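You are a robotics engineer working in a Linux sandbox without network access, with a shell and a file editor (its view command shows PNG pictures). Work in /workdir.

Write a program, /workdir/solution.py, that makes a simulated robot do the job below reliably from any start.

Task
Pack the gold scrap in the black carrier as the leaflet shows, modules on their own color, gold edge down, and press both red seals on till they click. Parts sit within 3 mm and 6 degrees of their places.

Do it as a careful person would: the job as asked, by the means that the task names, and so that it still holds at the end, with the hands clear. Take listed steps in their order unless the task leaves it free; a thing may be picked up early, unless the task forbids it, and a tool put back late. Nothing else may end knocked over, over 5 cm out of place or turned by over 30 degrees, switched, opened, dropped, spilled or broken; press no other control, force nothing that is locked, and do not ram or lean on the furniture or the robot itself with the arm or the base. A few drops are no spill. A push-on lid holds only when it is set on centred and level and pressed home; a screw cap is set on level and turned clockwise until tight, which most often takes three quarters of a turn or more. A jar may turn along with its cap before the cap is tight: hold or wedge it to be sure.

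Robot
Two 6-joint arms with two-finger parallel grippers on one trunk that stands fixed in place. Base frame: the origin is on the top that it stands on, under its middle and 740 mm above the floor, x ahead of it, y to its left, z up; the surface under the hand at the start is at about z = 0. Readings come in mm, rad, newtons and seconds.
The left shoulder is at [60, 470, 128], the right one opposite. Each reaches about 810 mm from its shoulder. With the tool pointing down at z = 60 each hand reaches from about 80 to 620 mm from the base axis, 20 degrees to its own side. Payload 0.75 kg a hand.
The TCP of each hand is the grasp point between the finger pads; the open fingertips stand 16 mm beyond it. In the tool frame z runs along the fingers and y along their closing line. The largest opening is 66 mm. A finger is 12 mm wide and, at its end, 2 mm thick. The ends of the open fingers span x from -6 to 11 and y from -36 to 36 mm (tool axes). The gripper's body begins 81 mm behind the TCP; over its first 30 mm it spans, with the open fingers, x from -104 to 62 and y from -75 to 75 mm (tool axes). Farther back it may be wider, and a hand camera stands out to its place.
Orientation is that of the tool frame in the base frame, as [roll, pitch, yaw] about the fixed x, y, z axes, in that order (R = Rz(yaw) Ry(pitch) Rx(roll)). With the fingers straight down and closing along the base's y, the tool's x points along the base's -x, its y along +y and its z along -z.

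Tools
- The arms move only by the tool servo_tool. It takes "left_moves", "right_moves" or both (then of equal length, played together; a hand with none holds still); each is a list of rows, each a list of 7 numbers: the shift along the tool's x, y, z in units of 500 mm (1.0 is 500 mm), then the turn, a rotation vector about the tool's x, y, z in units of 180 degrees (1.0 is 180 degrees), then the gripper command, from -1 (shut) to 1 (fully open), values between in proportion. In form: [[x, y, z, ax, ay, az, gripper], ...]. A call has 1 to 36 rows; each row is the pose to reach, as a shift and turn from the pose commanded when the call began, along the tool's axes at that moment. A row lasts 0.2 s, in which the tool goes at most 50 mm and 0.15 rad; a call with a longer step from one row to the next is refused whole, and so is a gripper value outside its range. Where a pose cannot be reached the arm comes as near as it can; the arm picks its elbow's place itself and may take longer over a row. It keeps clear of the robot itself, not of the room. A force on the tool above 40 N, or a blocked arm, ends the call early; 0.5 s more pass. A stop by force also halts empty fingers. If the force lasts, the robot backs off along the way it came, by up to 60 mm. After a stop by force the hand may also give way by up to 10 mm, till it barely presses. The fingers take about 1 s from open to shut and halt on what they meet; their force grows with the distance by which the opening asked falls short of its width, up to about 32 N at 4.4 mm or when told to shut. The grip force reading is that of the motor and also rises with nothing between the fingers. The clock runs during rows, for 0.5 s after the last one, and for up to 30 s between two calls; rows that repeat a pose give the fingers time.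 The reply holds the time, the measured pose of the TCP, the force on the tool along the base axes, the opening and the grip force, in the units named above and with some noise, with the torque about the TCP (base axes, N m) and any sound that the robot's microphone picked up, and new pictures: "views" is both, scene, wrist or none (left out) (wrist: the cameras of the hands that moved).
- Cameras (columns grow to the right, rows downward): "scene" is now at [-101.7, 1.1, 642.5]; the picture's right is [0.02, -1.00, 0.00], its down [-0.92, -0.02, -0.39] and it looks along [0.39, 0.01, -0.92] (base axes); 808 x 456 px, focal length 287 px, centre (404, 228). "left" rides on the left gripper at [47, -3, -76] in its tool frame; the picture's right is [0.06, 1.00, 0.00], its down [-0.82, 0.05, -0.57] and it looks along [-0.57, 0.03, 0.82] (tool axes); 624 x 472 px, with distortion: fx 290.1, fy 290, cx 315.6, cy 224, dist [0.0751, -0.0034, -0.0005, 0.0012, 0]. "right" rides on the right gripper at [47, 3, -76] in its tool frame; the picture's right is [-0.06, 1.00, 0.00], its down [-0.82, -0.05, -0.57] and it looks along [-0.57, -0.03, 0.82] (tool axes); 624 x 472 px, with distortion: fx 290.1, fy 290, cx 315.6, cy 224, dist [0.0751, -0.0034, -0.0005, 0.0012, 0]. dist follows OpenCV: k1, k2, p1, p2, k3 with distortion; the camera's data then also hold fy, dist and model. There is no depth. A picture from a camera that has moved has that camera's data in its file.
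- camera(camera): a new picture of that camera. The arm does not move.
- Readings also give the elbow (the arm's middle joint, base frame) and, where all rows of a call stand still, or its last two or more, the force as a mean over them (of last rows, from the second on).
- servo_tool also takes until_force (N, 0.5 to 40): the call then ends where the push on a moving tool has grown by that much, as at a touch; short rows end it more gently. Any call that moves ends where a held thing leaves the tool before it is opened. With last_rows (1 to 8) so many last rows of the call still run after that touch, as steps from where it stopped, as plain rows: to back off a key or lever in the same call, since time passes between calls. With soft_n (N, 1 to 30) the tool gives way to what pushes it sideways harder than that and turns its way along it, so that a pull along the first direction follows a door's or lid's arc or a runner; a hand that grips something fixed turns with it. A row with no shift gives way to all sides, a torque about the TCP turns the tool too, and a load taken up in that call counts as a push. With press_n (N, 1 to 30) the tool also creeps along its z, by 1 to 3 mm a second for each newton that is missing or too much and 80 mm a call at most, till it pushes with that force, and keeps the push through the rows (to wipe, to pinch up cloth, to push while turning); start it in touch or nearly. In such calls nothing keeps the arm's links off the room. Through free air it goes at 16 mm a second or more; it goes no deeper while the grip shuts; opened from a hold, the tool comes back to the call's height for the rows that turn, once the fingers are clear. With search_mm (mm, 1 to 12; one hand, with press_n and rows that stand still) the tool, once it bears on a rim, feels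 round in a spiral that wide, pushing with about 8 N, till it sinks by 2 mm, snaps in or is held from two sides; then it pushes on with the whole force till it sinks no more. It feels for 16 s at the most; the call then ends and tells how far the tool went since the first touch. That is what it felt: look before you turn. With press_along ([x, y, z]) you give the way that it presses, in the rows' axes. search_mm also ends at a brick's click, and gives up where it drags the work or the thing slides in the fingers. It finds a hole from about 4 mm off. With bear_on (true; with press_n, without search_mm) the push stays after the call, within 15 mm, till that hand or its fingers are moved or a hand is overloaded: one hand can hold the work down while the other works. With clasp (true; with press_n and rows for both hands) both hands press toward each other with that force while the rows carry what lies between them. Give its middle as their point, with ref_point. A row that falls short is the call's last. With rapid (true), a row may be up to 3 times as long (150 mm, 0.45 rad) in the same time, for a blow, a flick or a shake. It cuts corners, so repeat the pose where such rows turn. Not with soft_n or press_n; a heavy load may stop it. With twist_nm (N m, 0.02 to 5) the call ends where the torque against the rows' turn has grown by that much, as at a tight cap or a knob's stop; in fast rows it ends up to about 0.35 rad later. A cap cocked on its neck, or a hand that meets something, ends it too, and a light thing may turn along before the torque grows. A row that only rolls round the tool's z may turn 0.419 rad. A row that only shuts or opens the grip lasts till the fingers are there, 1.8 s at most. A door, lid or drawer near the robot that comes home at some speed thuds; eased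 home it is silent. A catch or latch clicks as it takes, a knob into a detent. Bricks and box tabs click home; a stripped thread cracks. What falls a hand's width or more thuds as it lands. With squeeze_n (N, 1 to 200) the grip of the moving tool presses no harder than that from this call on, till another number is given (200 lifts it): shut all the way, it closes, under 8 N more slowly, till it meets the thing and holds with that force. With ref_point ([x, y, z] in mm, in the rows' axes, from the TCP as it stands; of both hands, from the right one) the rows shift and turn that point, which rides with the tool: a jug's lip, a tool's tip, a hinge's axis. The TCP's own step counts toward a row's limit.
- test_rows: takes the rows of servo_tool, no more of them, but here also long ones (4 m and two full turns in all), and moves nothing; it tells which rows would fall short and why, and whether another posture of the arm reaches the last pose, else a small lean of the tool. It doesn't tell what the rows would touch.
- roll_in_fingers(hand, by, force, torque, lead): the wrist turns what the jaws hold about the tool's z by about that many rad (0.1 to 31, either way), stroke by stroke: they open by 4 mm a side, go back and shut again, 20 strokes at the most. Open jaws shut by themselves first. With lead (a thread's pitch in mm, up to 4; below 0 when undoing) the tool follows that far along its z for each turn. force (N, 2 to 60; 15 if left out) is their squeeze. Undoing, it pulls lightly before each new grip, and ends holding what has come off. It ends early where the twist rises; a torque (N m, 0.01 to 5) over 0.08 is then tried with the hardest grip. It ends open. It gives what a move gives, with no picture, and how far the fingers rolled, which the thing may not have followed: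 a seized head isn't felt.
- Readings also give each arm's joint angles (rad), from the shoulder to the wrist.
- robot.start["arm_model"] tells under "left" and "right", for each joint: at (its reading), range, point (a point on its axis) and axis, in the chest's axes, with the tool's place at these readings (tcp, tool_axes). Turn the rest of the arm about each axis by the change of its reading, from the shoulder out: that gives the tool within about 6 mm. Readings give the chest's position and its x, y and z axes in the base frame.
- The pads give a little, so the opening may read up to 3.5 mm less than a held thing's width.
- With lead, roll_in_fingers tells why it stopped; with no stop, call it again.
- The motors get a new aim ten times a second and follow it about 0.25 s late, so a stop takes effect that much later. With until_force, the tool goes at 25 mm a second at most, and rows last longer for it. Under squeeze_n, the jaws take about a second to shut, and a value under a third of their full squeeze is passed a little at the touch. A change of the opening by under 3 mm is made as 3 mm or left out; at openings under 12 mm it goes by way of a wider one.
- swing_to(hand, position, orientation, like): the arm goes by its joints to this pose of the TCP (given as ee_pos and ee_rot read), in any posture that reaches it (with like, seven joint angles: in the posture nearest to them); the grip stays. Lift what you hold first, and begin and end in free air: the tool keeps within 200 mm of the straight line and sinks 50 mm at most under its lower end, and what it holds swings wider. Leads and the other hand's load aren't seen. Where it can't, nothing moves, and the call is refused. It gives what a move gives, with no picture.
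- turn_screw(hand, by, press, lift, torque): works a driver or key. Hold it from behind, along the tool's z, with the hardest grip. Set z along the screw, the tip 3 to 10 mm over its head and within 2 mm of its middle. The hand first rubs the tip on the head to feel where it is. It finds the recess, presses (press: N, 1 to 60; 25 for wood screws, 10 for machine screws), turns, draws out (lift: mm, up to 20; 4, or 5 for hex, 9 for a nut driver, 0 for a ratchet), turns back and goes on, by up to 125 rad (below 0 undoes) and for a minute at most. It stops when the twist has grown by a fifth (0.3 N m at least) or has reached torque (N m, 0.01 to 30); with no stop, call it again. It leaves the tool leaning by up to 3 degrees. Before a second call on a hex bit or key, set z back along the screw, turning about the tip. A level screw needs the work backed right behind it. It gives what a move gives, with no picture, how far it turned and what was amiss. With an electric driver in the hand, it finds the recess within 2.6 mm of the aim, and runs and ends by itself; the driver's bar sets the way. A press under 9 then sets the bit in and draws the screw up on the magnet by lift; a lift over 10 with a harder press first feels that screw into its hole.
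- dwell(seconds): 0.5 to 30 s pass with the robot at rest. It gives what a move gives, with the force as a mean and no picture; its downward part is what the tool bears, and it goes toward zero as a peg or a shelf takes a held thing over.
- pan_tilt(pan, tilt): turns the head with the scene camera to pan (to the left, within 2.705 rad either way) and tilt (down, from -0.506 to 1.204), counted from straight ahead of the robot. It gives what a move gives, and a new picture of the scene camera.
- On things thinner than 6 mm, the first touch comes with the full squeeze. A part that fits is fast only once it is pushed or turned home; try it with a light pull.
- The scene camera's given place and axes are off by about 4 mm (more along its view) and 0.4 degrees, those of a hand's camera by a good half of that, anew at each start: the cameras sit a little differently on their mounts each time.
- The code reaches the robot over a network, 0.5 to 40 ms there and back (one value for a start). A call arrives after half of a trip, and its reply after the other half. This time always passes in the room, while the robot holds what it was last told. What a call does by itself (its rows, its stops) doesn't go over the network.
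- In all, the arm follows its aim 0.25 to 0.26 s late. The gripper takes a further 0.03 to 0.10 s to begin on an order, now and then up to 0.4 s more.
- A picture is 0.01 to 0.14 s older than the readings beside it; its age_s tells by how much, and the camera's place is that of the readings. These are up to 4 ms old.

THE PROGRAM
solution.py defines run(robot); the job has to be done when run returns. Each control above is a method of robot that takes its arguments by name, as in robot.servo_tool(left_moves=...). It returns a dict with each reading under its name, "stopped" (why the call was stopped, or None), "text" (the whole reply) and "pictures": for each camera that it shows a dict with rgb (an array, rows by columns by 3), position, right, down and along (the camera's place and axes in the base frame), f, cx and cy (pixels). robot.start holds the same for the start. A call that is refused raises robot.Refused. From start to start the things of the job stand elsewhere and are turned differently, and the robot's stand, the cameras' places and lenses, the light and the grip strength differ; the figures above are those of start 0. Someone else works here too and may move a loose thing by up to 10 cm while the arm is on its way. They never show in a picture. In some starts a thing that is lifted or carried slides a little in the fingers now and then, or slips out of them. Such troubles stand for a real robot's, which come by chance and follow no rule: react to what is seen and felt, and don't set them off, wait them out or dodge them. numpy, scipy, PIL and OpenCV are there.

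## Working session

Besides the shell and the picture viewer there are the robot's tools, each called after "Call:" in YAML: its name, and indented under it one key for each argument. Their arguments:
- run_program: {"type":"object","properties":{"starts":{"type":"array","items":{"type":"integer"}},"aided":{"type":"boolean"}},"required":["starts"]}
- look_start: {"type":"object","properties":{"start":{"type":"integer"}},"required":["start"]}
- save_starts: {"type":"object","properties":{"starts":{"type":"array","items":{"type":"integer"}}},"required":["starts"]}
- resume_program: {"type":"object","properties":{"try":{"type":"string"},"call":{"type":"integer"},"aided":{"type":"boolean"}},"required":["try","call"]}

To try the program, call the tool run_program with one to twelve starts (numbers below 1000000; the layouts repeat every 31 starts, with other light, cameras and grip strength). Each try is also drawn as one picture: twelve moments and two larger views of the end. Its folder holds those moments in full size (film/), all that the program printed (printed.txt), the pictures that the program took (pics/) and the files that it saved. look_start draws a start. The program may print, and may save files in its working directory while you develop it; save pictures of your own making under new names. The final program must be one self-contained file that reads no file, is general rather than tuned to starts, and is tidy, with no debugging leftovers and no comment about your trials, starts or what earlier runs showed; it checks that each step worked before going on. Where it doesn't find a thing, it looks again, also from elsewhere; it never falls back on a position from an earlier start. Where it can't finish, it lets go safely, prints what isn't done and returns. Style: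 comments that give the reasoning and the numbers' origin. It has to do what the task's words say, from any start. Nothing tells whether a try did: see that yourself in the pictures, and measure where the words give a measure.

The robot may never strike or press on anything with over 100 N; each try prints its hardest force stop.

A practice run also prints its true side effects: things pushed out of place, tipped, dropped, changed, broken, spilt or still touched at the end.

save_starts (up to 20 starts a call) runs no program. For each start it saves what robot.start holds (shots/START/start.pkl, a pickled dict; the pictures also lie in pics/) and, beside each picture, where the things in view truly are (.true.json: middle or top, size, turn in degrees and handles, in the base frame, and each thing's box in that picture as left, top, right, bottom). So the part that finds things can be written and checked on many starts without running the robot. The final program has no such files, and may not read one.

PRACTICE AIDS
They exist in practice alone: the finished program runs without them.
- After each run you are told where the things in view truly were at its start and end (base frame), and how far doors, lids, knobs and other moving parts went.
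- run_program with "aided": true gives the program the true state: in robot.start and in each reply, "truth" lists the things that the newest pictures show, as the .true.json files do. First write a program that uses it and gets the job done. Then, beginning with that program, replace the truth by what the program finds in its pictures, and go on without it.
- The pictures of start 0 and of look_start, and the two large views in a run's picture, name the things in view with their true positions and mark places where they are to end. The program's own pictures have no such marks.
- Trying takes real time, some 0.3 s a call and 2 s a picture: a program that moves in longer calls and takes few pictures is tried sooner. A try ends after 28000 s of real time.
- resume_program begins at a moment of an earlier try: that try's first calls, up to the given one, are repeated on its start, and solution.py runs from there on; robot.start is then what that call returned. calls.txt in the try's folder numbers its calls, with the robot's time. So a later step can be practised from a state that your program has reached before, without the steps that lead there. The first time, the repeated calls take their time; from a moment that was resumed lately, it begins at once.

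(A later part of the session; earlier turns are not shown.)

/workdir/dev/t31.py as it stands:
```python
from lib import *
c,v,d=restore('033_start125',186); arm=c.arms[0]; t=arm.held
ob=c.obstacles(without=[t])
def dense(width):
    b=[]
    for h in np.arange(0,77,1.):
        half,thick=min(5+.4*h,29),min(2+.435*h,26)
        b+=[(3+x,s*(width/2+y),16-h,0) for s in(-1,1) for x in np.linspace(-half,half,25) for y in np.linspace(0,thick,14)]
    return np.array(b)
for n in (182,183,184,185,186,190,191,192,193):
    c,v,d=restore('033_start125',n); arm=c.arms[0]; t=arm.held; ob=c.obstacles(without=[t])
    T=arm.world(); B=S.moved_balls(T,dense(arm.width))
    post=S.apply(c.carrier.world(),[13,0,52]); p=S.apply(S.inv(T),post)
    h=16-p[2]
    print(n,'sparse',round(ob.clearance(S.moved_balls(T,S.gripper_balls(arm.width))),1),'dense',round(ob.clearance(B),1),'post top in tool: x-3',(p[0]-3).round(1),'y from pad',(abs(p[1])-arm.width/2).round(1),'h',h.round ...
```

```bash
cd /workdir; cat src/s7_job.py
```

```text
# ----------------------------------------------------------------------------
# The job
# ----------------------------------------------------------------------------
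# The leaflet's steps: what goes where, in the carrier's frame.
STEPS = ([(MODULES[i // 3], shift(x, 0, FLOOR) @ turn(2, np.pi / 2)) for i, x in enumerate(SLOT_X)]
         + [(kind, shift(PAD_X[kind], y, PAD_TOP)) for kind in PAD_X for y in (-PAD_Y, PAD_Y)]
         + [("bar", shift(BAR_X, 0, FLOOR + MODULE_HEIGHT)), ("lid", shift(z=FLOOR))]
         + [("seal", shift(x, 0, SEAL_SEAT)) for x in (-STUD_X, STUD_X)])
# How far above its seat each kind first meets the carrier.
ENTRY = {"green module": SLOT_TOP - FLOOR, "blue module": SLOT_TOP - FLOOR,
         "large chip": GUIDE_TOP - PAD_TOP, "small chip": GUIDE_TOP - PAD_TOP,
         "bar": POST_TOP - FLOOR - MODULE_HEIGHT, "lid": STUD_TOP - FLOOR, "seal": STUD_TOP - SEAL_SEAT}
# Below this height a part is in its guides, and drops the rest of the way when it is let go.
GUIDED = {kind: (0.75 if kind in MODULES else 0.6) * height for kind, height in ENTRY.items()}
# A part counts as down when no corner seems higher than this: the cameras tell heights to 1 or 2 mm,
# and a part that has missed its seat rests at its ENTRY.
DOWN_BY = {"green module": 8, "blue module": 8, "large chip": 3, "small chip": 3, "bar": 3.5, "lid": 7, "seal": 6.5}
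# A load's pose in the tool frame: the pads fix all but sliding and pivoting between them.
IN_GRIP = np.array([1.5, 0.3, 1.5, 0.006, 0.03, 0.004])
SLID = np.array([4, 0.2, 4, 0.004, 0.02, 0.004])
JOSTLED = np.array([1.5, 1.5, 0, 0, 0, 0.01])               # the carrier is loose and yields to any push
LET_GO = np.array([1.5, 1.5, 2, 0.04, 0.04, 0.03])
SEAL_FORCES = range(8, 37, 4)       # seals take 5 to about 25 N, and the joints' friction swallows some
TRIES = 12


def footprint(thing):
    x, y, z, half_x, half_y, half_z = thing.shape.boxes[0]
    if thing.kind == "seal":
        half_x = half_y = 0
    return np.c_[rectangle(x, y, half_x, half_y), np.full(4, z - half_z)]


def slid(load):
    """The doubt in a load's pose once it has touched something.  A round seal pivots most easily."""
    axis = EYE[1, :3] * (0.35 if load.kind == "seal" else 0.1)
    return np.vstack([np.diag(SLID), np.r_[np.cross(axis, load.local()[:3, 3] - TIP), axis]])


class Packer:
    def __init__(self, robot):
        self.cell = Cell(robot)
        self.kalman, self.watchers, self.steps = self.cell.kalman, [], list(STEPS)
        self.setbacks = 0       # troubles since the last pick

    # -- exact positioning ----------------------------------------------------
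    def home_in(self, arm, target, points, tolerance, observe, away=UP):
        """Approach again and again until these tool points are within tolerance of their place."""
        def miss():
            off = apply(arm.world(), points) - apply(target(), points)
            along = off @ away
            return max(norm(off - np.outer(along, away)).max() / tolerance, abs(along).max() / 2.5)

        first = shift(*(7 * away)) @ target()       # the first may miss by 6 mm any way
        arm.approach(first, away)
        arm.learn(first, 1.0)
        observe()
        short = []
        for attempt in range(14):
            arm.approach(target(), away)
            arm.learn(target(), 0.6 if attempt < 2 else 0.4)
            off = gap(arm.world(), target())[:3]
            short.append(off @ away > 4)        # twice what it scatters by
            if attempt and (norm(off) > 10 or all(short[-2:])):
                break                   # something is in the way
            allowed = 1 + max(0, attempt - 3) / 8
            if miss() < allowed:        # the readings alone show when to go round again
                observe()
                if miss() < 1.2 * allowed:
                    return
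        raise Trouble(f"the {arm.side} hand does not settle where it should")

    def sight(self, arm, thing):
        """See the thing where it is expected.  One in the other hand is there for sure, however poorly it shows."""
        held = isinstance(thing.parent, Arm)
        doubt = slid(thing) if held else STANDING if thing.kind in MODULES else PUSHED
        if not self.cell.track(self.cell.look(arm), thing, doubt, 0.3 if thing.kind in MODULES else 0.5) and not held:
            thing.lost = True
            raise Trouble(f"the {thing.kind} is not where it was")

    def check_grip(self, arm):
        thing = arm.held
        if arm.width < max(1.2, arm.grasp.width - 5):               # the pads give by up to 3.5 mm
            thing.put(thing.world(), ASKEW)
            thing.lost, arm.held = True, None
            raise Trouble(f"the {thing.kind} has slipped out")

    def check_load(self, arm, view):
        """See how the load sits in the fingers now."""
        self.check_grip(arm)
        self.kalman.loosen(arm.held.block, slid(arm.held) / 20)
        self.cell.track(view, arm.held, slid(arm.held), 0.35)
        arm.grasp.T = inv(arm.held.local())

    def check_own_load(self, arm):
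        self.check_grip(arm)
        if not arm.grasp.on_rim:
            self.check_load(arm, self.cell.look(arm))

    # -- taking and leaving ---------------------------------------------------
    def take(self, arm, thing, grasp, away):
        """From a first look at a distance to closed fingers."""
        def target(height):
            return shift(*(height * away)) @ thing.world() @ grasp.T

        arm.opening = OPEN
        thing.shunned.append((arm, target(0)))
        self.cell.make_room(arm, target(0))
        self.cell.travel(arm, target(HOVER))
        self.sight(arm, thing)
        arm.grip(grasp.opening)
        tips = TIP + np.array([[0, -1, 0], [0, 1, 0]]) * grasp.opening / 2
        self.home_in(arm, lambda: target(6), tips, 1.8, lambda: None, away)
        # A module that lies flat is caught only by fingertips that slide along its support.
        arm.follow(arm.glide(target(6), target(-2 if thing.kind in MODULES and not grasp.on_rim else 0)))
        arm.grip(0)
        if not max(1.2, grasp.width - 5) < arm.width < grasp.width + 1.5:
            arm.grip(grasp.opening)
            arm.back_off(away, HOVER)
            thing.lost = thing.parent is None
            raise Trouble(f"the fingers missed the {thing.kind}")
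        # Closing centres the thing and squares it to the pads; the rest stays as it was.
        in_hand = gap(inv(arm.world()) @ thing.world(), inv(grasp.T))
        thing.put(nudged(inv(grasp.T), in_hand * [1, 0, 1, 0, 1, 0]), IN_GRIP, arm)
        arm.held, arm.grasp = thing, copy.copy(grasp)
        thing.shunned.pop()

    def pick(self, arm, thing, grasp):
        closing = (thing.world() @ grasp.T)[:3, 1]
        self.take(arm, thing, grasp, unit(UP - closing * closing[2]))   # as upright as the pads' gap allows
        self.setbacks = 0
        arm.back_off(UP, HOVER)
        self.check_own_load(arm)

    def release(self, arm):
        arm.press_down(0)               # stop pressing first, or the hand would jump as it opens
        thing, T = arm.held, arm.held.world()
        arm.grip(arm.grasp.opening)
        arm.held = None
        thing.put(T, LET_GO)
        arm.back_off(UP, HOVER)
        arm.grip(OPEN)

    def set_down(self, arm, spot):
        """Leave the load on a free spot of the table."""
        thing = arm.held
        self.cell.make_room(arm, spot @ inv(thing.local()))
        self.cell.travel(arm, raised(spot @ inv(thing.local()), HOVER))
        self.check_own_load(arm)
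        T = spot @ inv(thing.local())
        self.home_in(arm, lambda: raised(T, 6), apply(thing.local(), footprint(thing)), 3, lambda: None)
        arm.follow(arm.glide(raised(T, 6), raised(T, -1)))
        self.release(arm)
        thing.put(spot, RESTING)
        self.sight(arm, thing)

    def lay_down(self, arm):
        """Leave the load, if there is one, on the table, however it may lie then."""
        thing = arm.held
        plan = thing and Planner(self.cell, thing).resting()
        if plan:
            self.set_down(arm, plan[3])
            thing.lost = True

    def hand_over(self, giver, meeting, grasp):
        thing, taker, given = giver.held, self.cell.other(giver), giver.grasp
        self.cell.park(taker)
        self.cell.travel(giver, meeting @ inv(thing.local()))
        self.check_own_load(giver)
        self.take(taker, thing, grasp, -(thing.world() @ grasp.T)[:3, 2])
        giver.held = None
        giver.grip(given.opening)
        giver.back_off(-giver.world()[:3, 2], HOVER)
        giver.opening = OPEN
        self.cell.park(giver)
        self.check_own_load(taker)

    # -- seating --------------------------------------------------------------
    def post_watcher(self, arm, goal):
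        """Bring the other hand's camera to where it sees the load at its goal from the side."""
        thing, other = arm.held, self.cell.other(arm)
        points = apply(goal, thing.shape.boxes[-2:, :3] if thing.kind == "lid" else thing.shape.boxes[:1, :3])
        self.watchers = []
        if thing.kind in (*CHIP_HALF, "seal"):      # their own hand's camera sees these best
            return
        for point in sorted(points, key=lambda point: norm(point - other.shoulder)):      # the lid: one of its tabs
            def cost(camera):
                ray = camera[:3, 3] - point
                facing = abs(unit(ray) @ goal[:3, 1]) if thing.kind in MODULES else 1
                return norm(ray) / 100 + 6 * (1 - facing) if facing > 0.55 else np.inf

            found = self.cell.viewpoint(point, (220, 270, 320, 370), [other], cost,
                                        arm.work_space(goal @ inv(thing.local())))
            if found and self.cell.way(*found)[0] >= 0:
                other.opening = OPEN
                self.cell.travel(*found)
                self.watchers = [other]
                return

    def watch_carrier(self, eyes):
        """Pictures from these hands, in which the carrier must be where it was."""
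        views = [self.cell.look(eye) for eye in eyes]
        if self.steps[0][0] in CHIP_HALF:
            # From close over a pad, little shows but the carrier's end, and a shadow can pass for that.
            for view, chip in itertools.product(views, self.cell.things):
                if chip.packed and chip.kind in CHIP_HALF:
                    self.cell.track(view, chip, None)
        seen = [self.cell.track(view, self.cell.carrier, PUSHED, 0.6) for view in views]
        if False in seen and True not in seen:
            self.cell.carrier.lost = True
            raise Trouble("the carrier is not where it was")
        return views

    def observe(self, arm):
        """Refine the carrier and the arm's load with both cameras."""
        eyes = self.watchers + [arm]
        self.check_grip(arm)
        for eye, view in zip(eyes, self.watch_carrier(eyes)):
            if eye is not arm or not arm.grasp.on_rim:
                self.check_load(arm, view)

    def misfit(self, thing, seat):
        """How far each corner of the thing is from its place."""
        return apply(thing.world(), footprint(thing)) - apply(self.cell.carrier.world() @ seat, footprint(thing))

    def way_in(self, arm, seat):
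        """The load's poses, in the carrier's frame, from just above its seat to a light push on it."""
        depth = ENTRY[arm.held.kind]
        if arm.held.kind not in MODULES:
            halt = [3] * (arm.held.kind == "seal")      # a seal that has missed its stud bears no push
            return [raised(seat, height) for height in [depth + 4] + halt + [-1]]
        # The slot's end walls have no lead-in and leave about 1 mm of play.  So the module dips by
        # 4 degrees, its lower corner goes in 3 mm short of the wall, and a slant brings that corner
        # against the wall before the other one, 9 mm higher, goes in.
        end = np.sign(arm.grasp.T[0, 3])
        dipped = shift(end * MODULE_HALF) @ turn(1, end * 4 * DEG) @ shift(-end * MODULE_HALF)
        slant = [seat @ shift(end * (0.45 * sunk - 2.2), 0, depth - sunk) @ dipped for sunk in (-4, 10)]
        return slant + [raised(seat, -4)]

    def lower(self, arm, seat):
        """Bring the load down into its seat.

        The hand scatters by about 1 mm, as much as the seats' play, and its joints' slack swallows any
        small correction.  So a load that lands on a rim is lifted and brought down anew.
        """
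        thing, carrier, way = arm.held, self.cell.carrier, self.way_in(arm, seat)

        def tool(T):
            return carrier.world() @ T @ inv(thing.local())

        self.cell.make_room(arm, tool(seat))
        self.cell.travel(arm, raised(tool(way[0]), 42))
        self.post_watcher(arm, carrier.world() @ seat)
        self.observe(arm)
        away = carrier.world()[:3, :3] @ unit(gap(way[0], way[1])[:3])
        fickle = thing.kind in (*MODULES, "seal")       # these pivot in the fingers when they miss
        # Unless it succeeds, this pose is shunned; a fickle part has but one go a time, so it gets a second.
        shunned = list(thing.shunned)
        thing.shunned += [(arm, tool(seat))] * (self.setbacks > 0 or not fickle)
        self.home_in(arm, lambda: tool(way[0]), apply(thing.local(), footprint(thing)), 1.1 if fickle else 1.5,
                     lambda: self.observe(arm), away)

        def descend(a, b, anew):
            down = arm.glide(tool(a), tool(b))
            if anew:
                arm.approach(tool(a), away, down)
            else:
                arm.follow(down)
            self.kalman.loosen(carrier.block, JOSTLED)
            self.observe(arm)
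            heights = self.misfit(thing, seat)[:, 2]
            height = heights.max() if b is way[-1] else heights.min()
            return height < GUIDED[thing.kind] or thing.kind == "seal" and self.cell.clicked

        for attempt in range(1 if fickle else 8):
            if all(descend(a, b, attempt > 0) for a, b in zip(way, way[1:])):
                thing.shunned = shunned
                return
            miss = gap(carrier.world() @ seat, thing.world()) * [1, 1, 0, 0, 0, 1]
            if not fickle:
                arm.learn(nudged(thing.world(), miss) @ inv(thing.local()), 0.5)
            arm.back_off(UP, 30)
        raise Trouble(f"the {thing.kind} does not go down into its place")

    def press(self, arm):
        """Press on a seal, no harder than it takes to make it click."""
        limit = 26 if arm.held else 36      # beyond the first it slides in the fingers; at 40 N the robot stops
        with contextlib.suppress(Collision):
            for force in SEAL_FORCES:
                if not self.cell.clicked and norm(arm.reply[arm.side + "_force"]) < limit:
                    arm.press_down(force)

    def insert(self, arm, seat):
        thing = arm.held
        self.lower(arm, seat)
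        if thing.kind == "seal":
            self.press(arm)
        self.release(arm)
        self.kalman.loosen(self.cell.carrier.block, JOSTLED)
        thing.put(seat, LET_GO, self.cell.carrier)
        self.verify(thing, seat, self.watch_carrier(self.watchers + [arm]))

    def press_home(self, seal):
        """Press a seal that sits on its stud, but has not clicked, with shut fingertips."""
        _, arm, grasp = min(Planner(self.cell, seal).holds, key=lambda hold: hold[0], default=(None,) * 3)
        if not arm:
            raise Trouble("no hand gets at the seal")

        # Leaning tips touch with one corner.  Off the seal's middle, it would cock the seal on its stud.
        corner = TIP - (4.8 * np.sign(round(grasp.T[2, 0], 1)), 0, 0)

        def above():    # that corner 7 mm over its top
            return seal.world() @ pose(grasp.T[:3, :3], (0, 0, SEAL_HEIGHT + 7)) @ shift(*-corner)

        arm.opening = OPEN
        self.cell.make_room(arm, above())
        self.cell.travel(arm, raised(above(), 45))
        self.sight(arm, seal)
        arm.grip(0)
        self.home_in(arm, above, corner[None], 1.2, lambda: None)
        arm.follow(arm.glide(above(), raised(above(), -9)))
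        self.press(arm)
        arm.press_down(0)
        arm.back_off(UP, HOVER)
        if not self.cell.clicked:
            raise Trouble("the seal has not clicked")

    def in_place(self, thing, seat):
        """Whether the thing, as last seen, is down in this seat."""
        # The seats leave 1 mm of play, so a part that is down and near is within the task's 3 mm.
        near = (20, 6) if thing.kind in MODULES else 5      # where a module is along its length is hard to read

        def fits(T):
            off = self.misfit(thing, T)
            aside = abs(off[:, :2] @ (self.cell.carrier.world() @ T)[:2, :2]).max(0)
            return off[:, 2].max() < DOWN_BY[thing.kind] and (aside < near).all()

        standing = not (thing.lost or isinstance(thing.parent, Arm)) and thing.world()[2, 2] > 0.9
        return standing and any(map(fits, turned_copies(thing.kind, seat)))

    def verify(self, thing, seat, views):
        """Tell from these pictures, or else from a new one, whether a part is down in its seat.

        Pulling at a part that sits right would do harm, so the fit is not let loose: the seated pose
        is weighed only against those with one end or both caught on the seat's rim.
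        """
        cell, height = self.cell, ENTRY[thing.kind]
        tip, lean = np.arcsin(height / 2 / thing.shape.boxes[0, 3]), min(0.1, 3 / thing.shape.extent)
        doubt = np.array([1.5, 1.5, 2.5, lean, lean, 0.03])

        def support(T):
            thing.put(T, doubt, cell.carrier)
            fits = [Fit(self.kalman, view, thing, cell.things) for view in views]
            return sum(fit.evidence - fit.surprise / 10 for fit in fits) + 0.5 * (T is seat)

        perched = [raised(seat, height)] + [raised(seat, height / 2) @ turn(1, side * tip) for side in (-1, 1)]
        for last in (False, True):
            thing.put(max([seat] + perched, key=support), doubt, cell.carrier)
            seen = any([cell.track(view, thing, None, 0.35) for view in views])
            if seen and self.in_place(thing, seat):
                thing.put(seat, LET_GO / 2, cell.carrier)
                return
            if not last:
                cameras = [view.world() for view in views]
                views = [cell.look_at(thing.centre(), 190 + thing.shape.extent / 2, unlike=cameras)]
                cell.track(views[0], cell.carrier, PUSHED, 0.6)
        thing.lost = not seen
        raise Trouble(f"the {thing.kind} does not sit right")

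    # -- the steps ------------------------------------------------------------
    def fetch(self, thing, seat):
        """Get the thing into a hand that can seat it, if need be by way of the other hand or the table."""
        for _ in range(4):
            planner = Planner(self.cell, thing)
            goals = turned_copies(thing.kind, self.cell.carrier.world() @ seat)
            plan = direct = planner.direct(planner.holds, goals)
            if not direct or direct[0] > 7:     # awkward: a stretched arm, a steep lean or a tight squeeze
                passing = thing.kind in MODULES or thing.kind == "bar" and thing.world()[2, 2] < 0.5
                detour = planner.handover(goals) if passing else planner.relay(goals)
                if detour and (not direct or detour[0] + 5 < direct[0]):
                    plan = detour
            plan = plan or planner.resting()
            if not plan:
                thing.lost = not isinstance(thing.parent, Arm)      # a new look may place it better
                break
            _, arm, grasp, *place = plan
            if not arm.held:
                self.pick(arm, thing, grasp)
            if plan is direct:
                return
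            (self.hand_over if len(place) == 2 else self.set_down)(arm, *place)
        raise Trouble(f"no hand can bring the {thing.kind} to its place")

    def pack(self, thing, seat):
        cell = self.cell
        if isinstance(thing.parent, Arm) and self.setbacks >= 3:    # it may not sit in the fingers as it seems to
            self.lay_down(thing.parent)
        for lost in (t for t in (cell.carrier, thing) if t.lost):
            cell.find(lost, lost.centre())
        seats = turned_copies(thing.kind, seat)
        if self.in_place(thing, seat) or thing.kind == "seal" and cell.clicked:
            self.verify(thing, min(seats, key=lambda T: norm(gap(cell.carrier.world() @ T, thing.world())[3:])), [])
        else:
            self.fetch(thing, seat)
            arm, planner = thing.parent, Planner(cell, thing)

            def cost(option):
                T = cell.carrier.world() @ option
                return reach_cost(arm, T @ arm.grasp.T) + planner.risk(arm, T, arm.grasp)

            self.insert(arm, min(seats, key=cost))
        if thing.kind == "seal" and not cell.clicked:
            self.press_home(thing)
        thing.packed = True

    def regroup(self):
        """After a trouble: note what has been lost and get the hands clear of the things."""
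        for arm in self.cell.arms:
            arm.lead = -SAG
            with contextlib.suppress(Trouble):
                if arm.world()[2, 3] < 75:
                    arm.back_off(UP, 50)
            try:
                if arm.held:
                    self.check_grip(arm)
            except Trouble as trouble:
                print(trouble)

    def persist(self, step, *arguments):
        """Try a step again and again, but do not keep running into something."""
        tries = TRIES
        while True:
            try:
                return step(*arguments)
            except Trouble as trouble:
                print(trouble)
                self.setbacks += 1
                self.regroup()
                tries -= TRIES / 3 if isinstance(trouble, Collision) else 1
                if tries <= 0:
                    raise

    def work(self):
        cell = self.cell
        for arm in cell.arms:
            arm.swing(arm.park_pose())
            arm.parked = True
        self.persist(cell.survey_table)
        for arm in cell.arms:
            self.persist(cell.calibrate, arm)
        self.persist(cell.survey_rack)
        self.persist(cell.survey_chips)
        while self.steps:
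            kind, seat = self.steps[0]
            goal = (cell.carrier.world() @ seat)[:3, 3]
            thing = min((t for t in cell.all(kind) if not t.packed), key=lambda t: (t.lost, norm(t.centre() - goal)))
            cell.clicked = False
            self.persist(self.pack, thing, seat)
            self.steps.pop(0)

    def finish(self):
        """Lay down whatever is still held and take the hands away."""
        for arm in self.cell.arms:
            with contextlib.suppress(Trouble):
                self.persist(self.lay_down, arm)
        for arm in self.cell.arms:
            with contextlib.suppress(Trouble):
                self.cell.park(arm)


def run(robot):
    packer = Packer(robot)
    try:
        with contextlib.suppress(Trouble):      # each trouble has been printed as it came
            packer.work()
    finally:
        packer.finish()
        print("Not done: " + ", ".join(kind for kind, _ in packer.steps) if packer.steps else "Packed and sealed.")
```

```bash
cd /workdir; cat src/s4_arms.py; cd dev; python3 t31.py; W=200 ./lg.sh 033_start125 176 196
```

```text
# ----------------------------------------------------------------------------
# The arms
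# ----------------------------------------------------------------------------
JOINT_ERROR = np.full(6, 0.025)     # the readings are specified to be off by up to 6 degrees in all
PLAY = np.array([1.0, 1.0, 1.0, 0.004, 0.004, 0.004])       # flex and backlash, which vary with posture
MOUNT_ERROR = np.array([2, 2, 2, 0.003, 0.003, 0.003])
SAG = np.array([0, 0.012, 0.008, 0, 0, 0])                  # shoulder and elbow rest below their aim
# Friction lets each joint stop anywhere within some 4 to 10 mrad of its aim.  Swung out by
# more than twice that and brought back, it always comes from one side and stops repeatably.
SWING = np.array([0.018, 0, 0, 0.025, 0.025, 0.03])
SLACK = np.array([0.004, 0.016, 0.013, 0, 0, 0])            # how far an aim must go back to reverse a joint
STIFFNESS = 1e3 * np.repeat([225, 65], 3)                   # N mm per rad: torque read against a joint's lag
ROW_SHIFT, ROW_TURN, ROWS = 40.0, 0.11, 18                  # well inside servo_tool's limits


class Trouble(Exception):
    """A step did not work; it may be tried again."""


class Collision(Trouble):
    """An arm has run into something."""


@functools.lru_cache(16)
def gripper_balls(width):
    """The gripper as balls (x, y, z, radius) in the tool frame; the radii include some leeway."""
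    balls = [(x, y, -93, 24) for x in (-16, 16) for y in range(-60, 61, 20)]                 # rail
    balls += [(48, 0, -81, 21)]                                                              # camera
    balls += [(x, y, z, 24) for x, z in ((-60, -130), (-96, -121)) for y in (-17, 17)]       # bracket
    balls += [(0, 0, z, 50) for z in (-135, -170, -205)]                                     # wrist
    for height in (0, 3, 6, 10, 14, 19, 25, 32, 38, 44, 51, 62, 76):   # the fingers taper to their tips
        half, thick, radius = min(5 + 0.4 * height, 29), min(2 + 0.435 * height, 26), 0.03 * height
        # All round the finger, so close that a 6 mm post cannot slip between two balls.
        across, through = np.linspace(-half, half, int(half / 3.5) + 3), np.linspace(0, thick, int(thick / 7) + 2)
        balls += [(TIP[0] + x, side * (width / 2 + y), TIP[2] - height, radius) for side in (-1, 1)
                  for x in across for y in through if abs(x) == half or y in (0, thick)]
    return np.array(balls, float)


def gripper_shape(width):
    """The gripper as boxes, for what it hides from the other hand's camera."""
    s = Shape()
    s.box(0, 0, 34, 76, -108, -78)
    s.box(0, 0, 45, 45, -200, -108)
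    for low, high in zip((0, 6, 13, 22, 35, 53), (6, 13, 22, 35, 53, 94)):
        half, thick = min(5 + 0.4 * high, 29), min(2 + 0.435 * high, 26)
        for side in (-1, 1):
            s.box(TIP[0], side * (width + thick - 1) / 2, half, (thick + 1) / 2, TIP[2] - high, TIP[2] - low)
    return s


def moved_balls(T, balls):
    return np.c_[apply(T, balls[:, :3]), balls[:, 3]]


def arm_balls(shoulder, q):
    """Upper arm and forearm, which are about 70 mm thick."""
    upper = shift(*shoulder) @ turn(2, q[0]) @ turn(1, q[1])
    elbow = apply(upper, UPPER_ARM)
    wrist = apply(upper @ shift(*UPPER_ARM) @ turn(1, q[2]), [0, 0, FOREARM])
    return np.c_[np.vstack([np.linspace(shoulder, elbow, 6)[3:], np.linspace(elbow, wrist, 6)[1:]]), np.full(8, 52)]


def strain(q):
    """How awkward a posture is: infinite beyond the joints' ranges, high with the arm stretched."""
    room = np.minimum(q - JOINT_MIN, JOINT_MAX - q)
    if room.min() < 0:
        return np.inf
    return (np.maximum(0, 1 - room / [0.2, 0.2, 0.6, 0.2, 0.2, 0.2]) ** 2) @ [2, 2, 6, 2, 2, 2]


class Arm:
    """One arm.  Poses are true ones; joint angles and aim are in terms of the readings."""

    def __init__(self, start, call, kalman, side):
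        self.call, self.kalman, self.side = call, kalman, side
        self.shoulder = np.add(start["chest position"], start["arm_model"][side]["point"][1])
        self.offsets, self.play, self.mount_error = kalman.add(JOINT_ERROR), kalman.add(PLAY), kalman.add(MOUNT_ERROR)
        self.q = None
        self.read(start)
        self.aim = forward(self.shoulder, self.q)
        self.mount = inv(self.aim) @ camera_pose(start["pictures"][side])
        self.fingers = Thing(kalman, "fingers", EYE, FIXED, self)
        self.opening, self.lead, self.held, self.grasp = OPEN, -SAG, None, None
        self.parked = self.calibrated = False

    def read(self, reply):
        rot = Rotation.from_euler("xyz", reply[self.side + "_ee_rot"]).as_matrix()
        self.locate(pose(rot, reply[self.side + "_ee_pos"]))
        self.width, self.reply = reply[self.side + "_width"], reply
        self.shape = gripper_shape(self.width)

    def locate(self, reading):
        q = inverse(self.shoulder, reading)
        if self.q is not None:
            self.kalman.forget(self.play, PLAY, 0.99 * np.exp(-norm(q - self.q) / 0.5))
        self.q = q

    def world(self, x=None):
        x = self.kalman.x if x is None else x
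        return nudged(forward(self.shoulder, self.q + x[self.offsets]), x[self.play])

    def unknowns(self):
        return np.r_[self.offsets, self.play]

    def camera_mount(self, x=None):
        return self.mount @ nudged(EYE, (self.kalman.x if x is None else x)[self.mount_error])

    def joints(self, T):
        """What the joints read with the tool truly at T."""
        return inverse(self.shoulder, nudged(T, -self.kalman.x[self.play])) - self.kalman.x[self.offsets]

    def balls(self, q, gripper):
        true = q + self.kalman.x[self.offsets]
        return np.vstack([moved_balls(forward(self.shoulder, true), gripper), arm_balls(self.shoulder, true)])

    def work_space(self, T):
        """The room that the arm takes up as it works at T and above."""
        return np.vstack([self.balls(self.joints(raised(T, height)), gripper_balls(OPEN)) for height in (0, 45, 90)])

    def send(self, aims):
        """One servo_tool call through these aims; returns what was amiss, if anything."""
        steps = [inv(self.aim) @ T for T in aims]
        rows = [[*(D[:3, 3] / 500), *(rotvec(D) / np.pi), 2 * self.opening / OPEN - 1] for D in steps]
        self.call("servo_tool", **{self.side + "_moves": np.array(rows).tolist()})
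        self.aim, self.parked = aims[-1], False
        if self.reply["stopped"]:       # the robot then holds the place where it stands
            self.aim = forward(self.shoulder, self.q)
        return self.reply["stopped"] or "".join(re.findall(".* leant on .*", self.reply["text"]))

    def follow(self, path):
        """Move through these joint readings, in as many rows as it takes."""
        q, aims = inverse(self.shoulder, self.aim), []
        for goal in path:
            goal = np.clip(goal + self.lead, JOINT_MIN - 0.03, JOINT_MAX + 0.03)
            ends = [forward(self.shoulder, p) for p in np.linspace(q, goal, 5)]
            steps = np.array([gap(a, b) for a, b in zip(ends, ends[1:])])
            count = int(4 * max(norm(steps[:, :3]).max() / ROW_SHIFT, norm(steps[:, 3:]).max() / ROW_TURN)) + 1
            aims += [forward(self.shoulder, p) for p in np.linspace(q, goal, count + 1)[1:]]
            q = goal
        for i in range(0, len(aims), ROWS):
            stopped = self.send(aims[i:i + ROWS])
            if stopped:
                trouble = Trouble if "left the tool" in stopped else Collision
                raise trouble(f"the {self.side} arm was stopped: {stopped}")

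    def glide(self, start, goal, step=3.0):
        """The joint path along a straight line, in rows of step mm."""
        d = gap(goal, start)
        count = int(np.ceil(max(norm(d[:3]), 100 * norm(d[3:])) / step - 1e-6))
        return [self.joints(nudged(start, d * (i + 1) / count)) for i in range(count)]

    def grip(self, opening):
        self.opening = min(opening, OPEN)
        self.send([self.aim])

    def approach(self, T, away, onward=()):
        """Back off from T, swing every joint to one side, come in slowly and go on along a joint path."""
        far, near = self.joints(shift(*(40 * away)) @ T), shift(*(12 * away)) @ T
        back = [self.joints(shift(*(18 * away)) @ T)] if norm(gap(self.world(), T)[:3]) < 15 else []
        self.follow(back + [far, far + SWING, far + SWING, far, self.joints(near), self.joints(near)]
                    + self.glide(near, T) + list(onward))

    def learn(self, T, gain):
        """Where the joints stop short of T this time, they will the next: lead them by as much."""
        self.lead = self.lead + gain * np.clip(self.joints(T) - self.q, -0.02, 0.02)

    def back_off(self, away, distance):
        """Leave in a straight line the way it came, taking up the joints' slack at once."""
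        path = self.glide(self.world(), shift(*(distance * away)) @ self.world(), 10)
        slack = SLACK * np.clip((path[1] - self.q) / 0.01, -1, 1)
        self.follow([q + slack for q in path])

    def press_down(self, force):
        """Push straight down, with about this force, on what the hand touches.

        With an aim that simply lay lower, the soft arm would also push outward by a third of the force.
        So each joint is led by just the torque that the force puts on it.
        """
        def height(q):
            return apply(forward(self.shoulder, q), TIP)[2]

        levers = np.array([height(self.q + d) - height(self.q) for d in 1e-4 * np.eye(6)]) / 1e-4
        self.follow([self.q - force * levers / STIFFNESS] * 3)

    def joint_readings(self, q):
        """All seven joints as the robot counts them: the third is fixed, the left arm is mirrored."""
        sign = -1 if self.side == "left" else 1
        return [sign * q[0], q[1], 0.0, q[2], sign * q[3], q[4], sign * q[5]]

    def park_pose(self):
        """Above the arm's own base, where it hides nothing on the table from the scene camera."""
        side = np.sign(self.shoulder[1])
        return shift(self.shoulder[0], self.shoulder[1], 260) @ turn(2, 0.3 * side) @ shift(190) @ DOWN

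    def swing(self, T):
        angles = Rotation.from_matrix(T[:3, :3]).as_euler("xyz")
        self.call("swing_to", hand=self.side, position=T[:3, 3].tolist(), orientation=angles.tolist(),
                  like=np.array(self.joint_readings(inverse(self.shoulder, T))).tolist())
        self.aim = forward(self.shoulder, self.q) if self.reply["stopped"] else T


class Obstacles:
    """The table, the things' boxes and the robot's own parts."""

    def __init__(self, placed_boxes, balls=np.zeros((0, 4))):
        self.balls = balls
        self.rot = np.concatenate([np.tile(T[:3, :3], (len(boxes), 1, 1)) for T, boxes in placed_boxes])
        self.middle = np.vstack([apply(T, boxes[:, :3]) for T, boxes in placed_boxes])
        self.half = np.vstack([boxes[:, 3:] for _, boxes in placed_boxes])

    def clearance(self, balls, enough=20.0):
        points, radii = balls[:, :3], balls[:, 3]
        least = min(enough, (points[:, 2] - radii).min())
        reach = np.einsum("nij,nj->ni", abs(self.rot), self.half) + enough
        near = (abs(points[:, None] - self.middle) < reach + radii[:, None, None]).all(2)
        i, n = near.nonzero()
        if len(i):
            out = abs(np.einsum("kij,ki->kj", self.rot[n], points[i] - self.middle[n])) - self.half[n]
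            least = min(least, (norm(np.maximum(out, 0)) + np.minimum(out.max(1), 0) - radii[i]).min())
        if len(self.balls):
            least = min(least, ball_clearance(balls, self.balls))
        return least


def ball_clearance(a, b):
    return (cdist(a[:, :3], b[:, :3]) - a[:, 3:] - b[:, 3]).min()


182 sparse -1.2 dense -0.2 post top in tool: x-3 -22.7 y from pad 13.5 h 40.0 half 21.0 thick 19.4
183 sparse -2.7 dense -1.8 post top in tool: x-3 -22.6 y from pad 12.1 h 45.9 half 23.4 thick 22.0
184 sparse -2.4 dense -1.9 post top in tool: x-3 -22.3 y from pad 10.6 h 45.0 half 23.0 thick 21.6
185 sparse -2.5 dense -2.0 post top in tool: x-3 -22.3 y from pad 12.4 h 45.2 half 23.1 thick 21.7
186 sparse -1.7 dense -1.7 post top in tool: x-3 -22.3 y from pad 13.2 h 44.9 half 22.9 thick 21.5
190 sparse -2.5 dense -2.0 post top in tool: x-3 -22.4 y from pad 11.8 h 45.2 half 23.1 thick 21.6
191 sparse -2.1 dense -1.9 post top in tool: x-3 -22.5 y from pad 12.8 h 45.3 half 23.1 thick 21.7
192 sparse -1.7 dense -1.8 post top in tool: x-3 -22.2 y from pad 13.2 h 44.9 half 23.0 thick 21.5
193 sparse -2.2 dense -2.0 post top in tool: x-3 -21.9 y from pad 12.2 h 44.6 half 22.8 thick 21.4
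177 approach r miss [-0.37 0.32 0.03 -0.52 -1.12 0.76] lead [-6 -37 -4 1 -5 -6.] q2 1.22
177 look 34 left
177 look 35 right
177 ok carrier0 272/272e14.6s0.4 [165.8 174 -0] yaw 171.2 ERR [1.8 5 -0] ty 171.0 tilt 0
177 ok carrier0 312/315e12.1s0.6 [165.8 174 -0] yaw 171.2 ERR [1.8 5 -0] ty 171.0 tilt 0
177 ok greenM2 80/88e3.8s0.3 80/88e3.8s0.1 64/83e2.9s2.6 [264.6 164.5 35.1] yaw 81.2 tilt 4.0 nudge [-0.98 0.06 0.14 -0.19 -1.03 0.13] ERR [1.4 5.5 0] ty -9.0 tilt 4
180 approach r miss [1.75 0.45 0.43 -2.05 -3.11 -3.68] lead [-6 -37 -4 2 -6 -7.] q2 1.22
183 approach r miss [0.09 0.04 -1.07 -2.17 3.62 2.37] lead [-6 -39 -1 5 -8 -9.] q2 1.22
183 look 36 left
183 look 37 right
183 ok carrier0 270/270e13.9s0.3 [165.8 174 -0] yaw 171.2 ERR [1.8 5 -0] ty 171.0 tilt 0
183 ok carrier0 310/315e12.0s0.6 [165.8 174 -0] yaw 171.2 ERR [1.8 5 -0] ty 171.0 tilt 0
183 ok greenM2 82/88e4.0s0.6 [264.6 164.2 34.1] yaw 81.2 tilt 3.8 nudge [-0.86 0.07 0.27 -0.2 -0.96 0.14] ERR [1.5 5.2 -0.9] ty -9.0 tilt 4
186 approach r miss [-0.12 -0.32 0.75 1.04 -1.46 2.46] lead [-5 -40 1 3 -9 -7.] q2 1.23
186 look 38 left
186 look 39 right
186 ok carrier0 273/273e14.6s0.7 [165.8 174 -0] yaw 171.2 ERR [1.8 5 -0] ty 171.0 tilt 0
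186 ok carrier0 313/317e12.0s0.5 [165.8 174 -0] yaw 171.2 ERR [1.8 5 -0] ty 171.0 tilt 0
186 ok greenM2 79/87e3.0s0.5 79/87e3.0s0.1 63/83e2.9s2.6 [264.7 164.1 35.9] yaw 81.3 tilt 4.1 nudge [-0.96 0.07 0.16 -0.21 -1.05 0.14] ERR [1.5 5 -0.2] ty -9.0 tilt 4
189 look 40 left
189 look 41 right
189 ok carrier0 271/271e14.5s0.3 [165.8 174 -0] yaw 171.2 ERR [1.8 5 -0] ty 171.0 tilt 0
189 ok carrier0 240/245e9.6s0.4 [165.8 174 -0] yaw 171.2 ERR [1.8 5 -0] ty 171.0 tilt 0
189 ok greenM2 89/100e4.3s0.5 88/99e4.2s0.2 68/97e2.5s2.6 [263.7 158.5 21.6] yaw 81.3 tilt 4.2 nudge [-0.92 0.07 0.11 -0.23 -1 0.15] ERR [1.5 5.4 -0.4] ty -9.0 tilt 4
189 misfit [-0.9 -0.2 13.7] z [18.6 18.6 8.9 8.9] F [1.9, 3.8, -0.7] w 2.9 aim-q [0.6 -2.2 -0.9]
192 look 42 left
192 look 43 right
192 ok carrier0 270/270e13.2s0.5 [165.8 173.5 -0] yaw 171.0 ERR [1.8 5.5 -0] ty 171.0 tilt 0
192 ok carrier0 245/247e8.8s0.3 [165.8 173.5 -0] yaw 171.0 ERR [1.8 5.5 -0] ty 171.0 tilt 0
192 ok greenM2 88/95e3.6s2.8 87/96e3.3s0.4 67/98e2.2s2.6 [265.6 161 22.6] yaw 81.3 tilt 2.5 nudge [-1.39 0.08 -0.26 -0.25 -1.8 0.18] ERR [1.4 5.3 -0.4] ty -9.0 tilt 3
192 misfit [1 3.1 14.7] z [17.6 17.6 11.8 11.8] F [-2.6, -4.6, 3.1] w 3.2 aim-q [-0.6 -0.3 -16.8]
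194 TROUBLE the greenM does not go down into its place
194 regroup
194 PACK greenM2 [-100 0 8.] yaw 90.0
194 plan direct 1 0.0
194 insert right [-100 0 8.] yaw -90.0
```

```bash
cd /workdir/dev; grep -n "PACK\|plan \|insert \|TROUBLE\|pick " ../runs/033_start125/log.txt | tail -30; grep -n "look 17[0-9]\|look 18[0-3]" ../runs/033_start125/log.txt
```

```text
241: 280.1 #156   plan direct 108 1.4
249: 302.6 #164 insert right [-100.    0.    8.] yaw -90.0 tilt 0.0
298: 342.4 #192 PACK green module1 [-80.   0.   8.] yaw 90.0 tilt 0.0
299: 342.4 #192   plan direct 125 2.0
308: 362.0 #202 insert right [-80.   0.   8.] yaw -90.0 tilt 0.0
347: 394.8 #225 TROUBLE the green module does not go down into its place
349: 394.8 #225 PACK green module1 [-80.   0.   8.] yaw 90.0 tilt 0.0
350: 394.8 #225   plan direct 1 1.0
351: 394.8 #225 insert right [-80.   0.   8.] yaw -90.0 tilt 0.0
406: 428.6 #255 PACK green module0 [-60.   0.   8.] yaw 90.0 tilt 0.0
407: 428.6 #255   plan direct 108 1.9
417: 449.8 #265 insert right [-60.   0.   8.] yaw -90.0 tilt 0.0
468: 487.9 #294 PACK blue module2 [-40.   0.   8.] yaw 90.0 tilt 0.0
469: 487.9 #294   plan direct 167 1.0
479: 515.0 #307 insert left [-40.   0.   8.] yaw -90.0 tilt 0.0
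520: 545.5 #330 PACK blue module1 [-20.   0.   8.] yaw 90.0 tilt 0.0
521: 545.5 #330   plan direct 108 2.0
530: 566.6 #340 insert right [-20.   0.   8.] yaw -90.0 tilt 0.0
601: 630.6 #383 PACK blue module0 [0. 0. 8.] yaw 90.0 tilt 0.0
602: 630.6 #383   plan direct 108 2.2
611: 649.9 #392 insert right [0. 0. 8.] yaw -90.0 tilt 0.0
668: 691.6 #424 PACK large chip1 [ 48.  -38.   13.4] yaw 0.0 tilt 0.0
669: 691.6 #424   plan direct 174 0.6
679: 715.2 #435 insert left [ 48.  -38.   13.4] yaw 90.0 tilt 0.0
717: 761.1 #459 TROUBLE the left arm was stopped: stopped in row 14 (left hand): the force on the tool passed its limit at 47 N (the readings are from after the stop); the commanded pose is now the measured one
719: 762.7 #460 PACK large chip1 [ 48.  -38.   13.4] yaw 0.0 tilt 0.0
720: 762.7 #460   plan direct 1 0.9
721: 762.7 #460 insert left [ 48.  -38.   13.4] yaw 90.0 tilt 0.0
759: 794.3 #480 TROUBLE the left arm was stopped: stopped in row 14 (left hand): the force on the tool passed its limit at 41 N (the readings are from after the stop); the commanded pose is now the measured one
761: 795.9 #481   plan resting 1 9.7
640: 680.7 #411   look 170 left
641: 680.7 #412   look 171 right
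645: 682.9 #414   look 172 left
646: 682.9 #415   look 173 right
651: 685.4 #417   look 174 left
652: 685.4 #418   look 175 right
660: 691.6 #423   look 176 left
661: 691.6 #424   look 177 right
671: 704.7 #428   look 178 left
677: 715.2 #435   look 179 left
681: 733.2 #442   look 180 left
685: 736.2 #444   look 181 left
689: 739.5 #446   look 182 left
692: 741.4 #448   look 183 left
```

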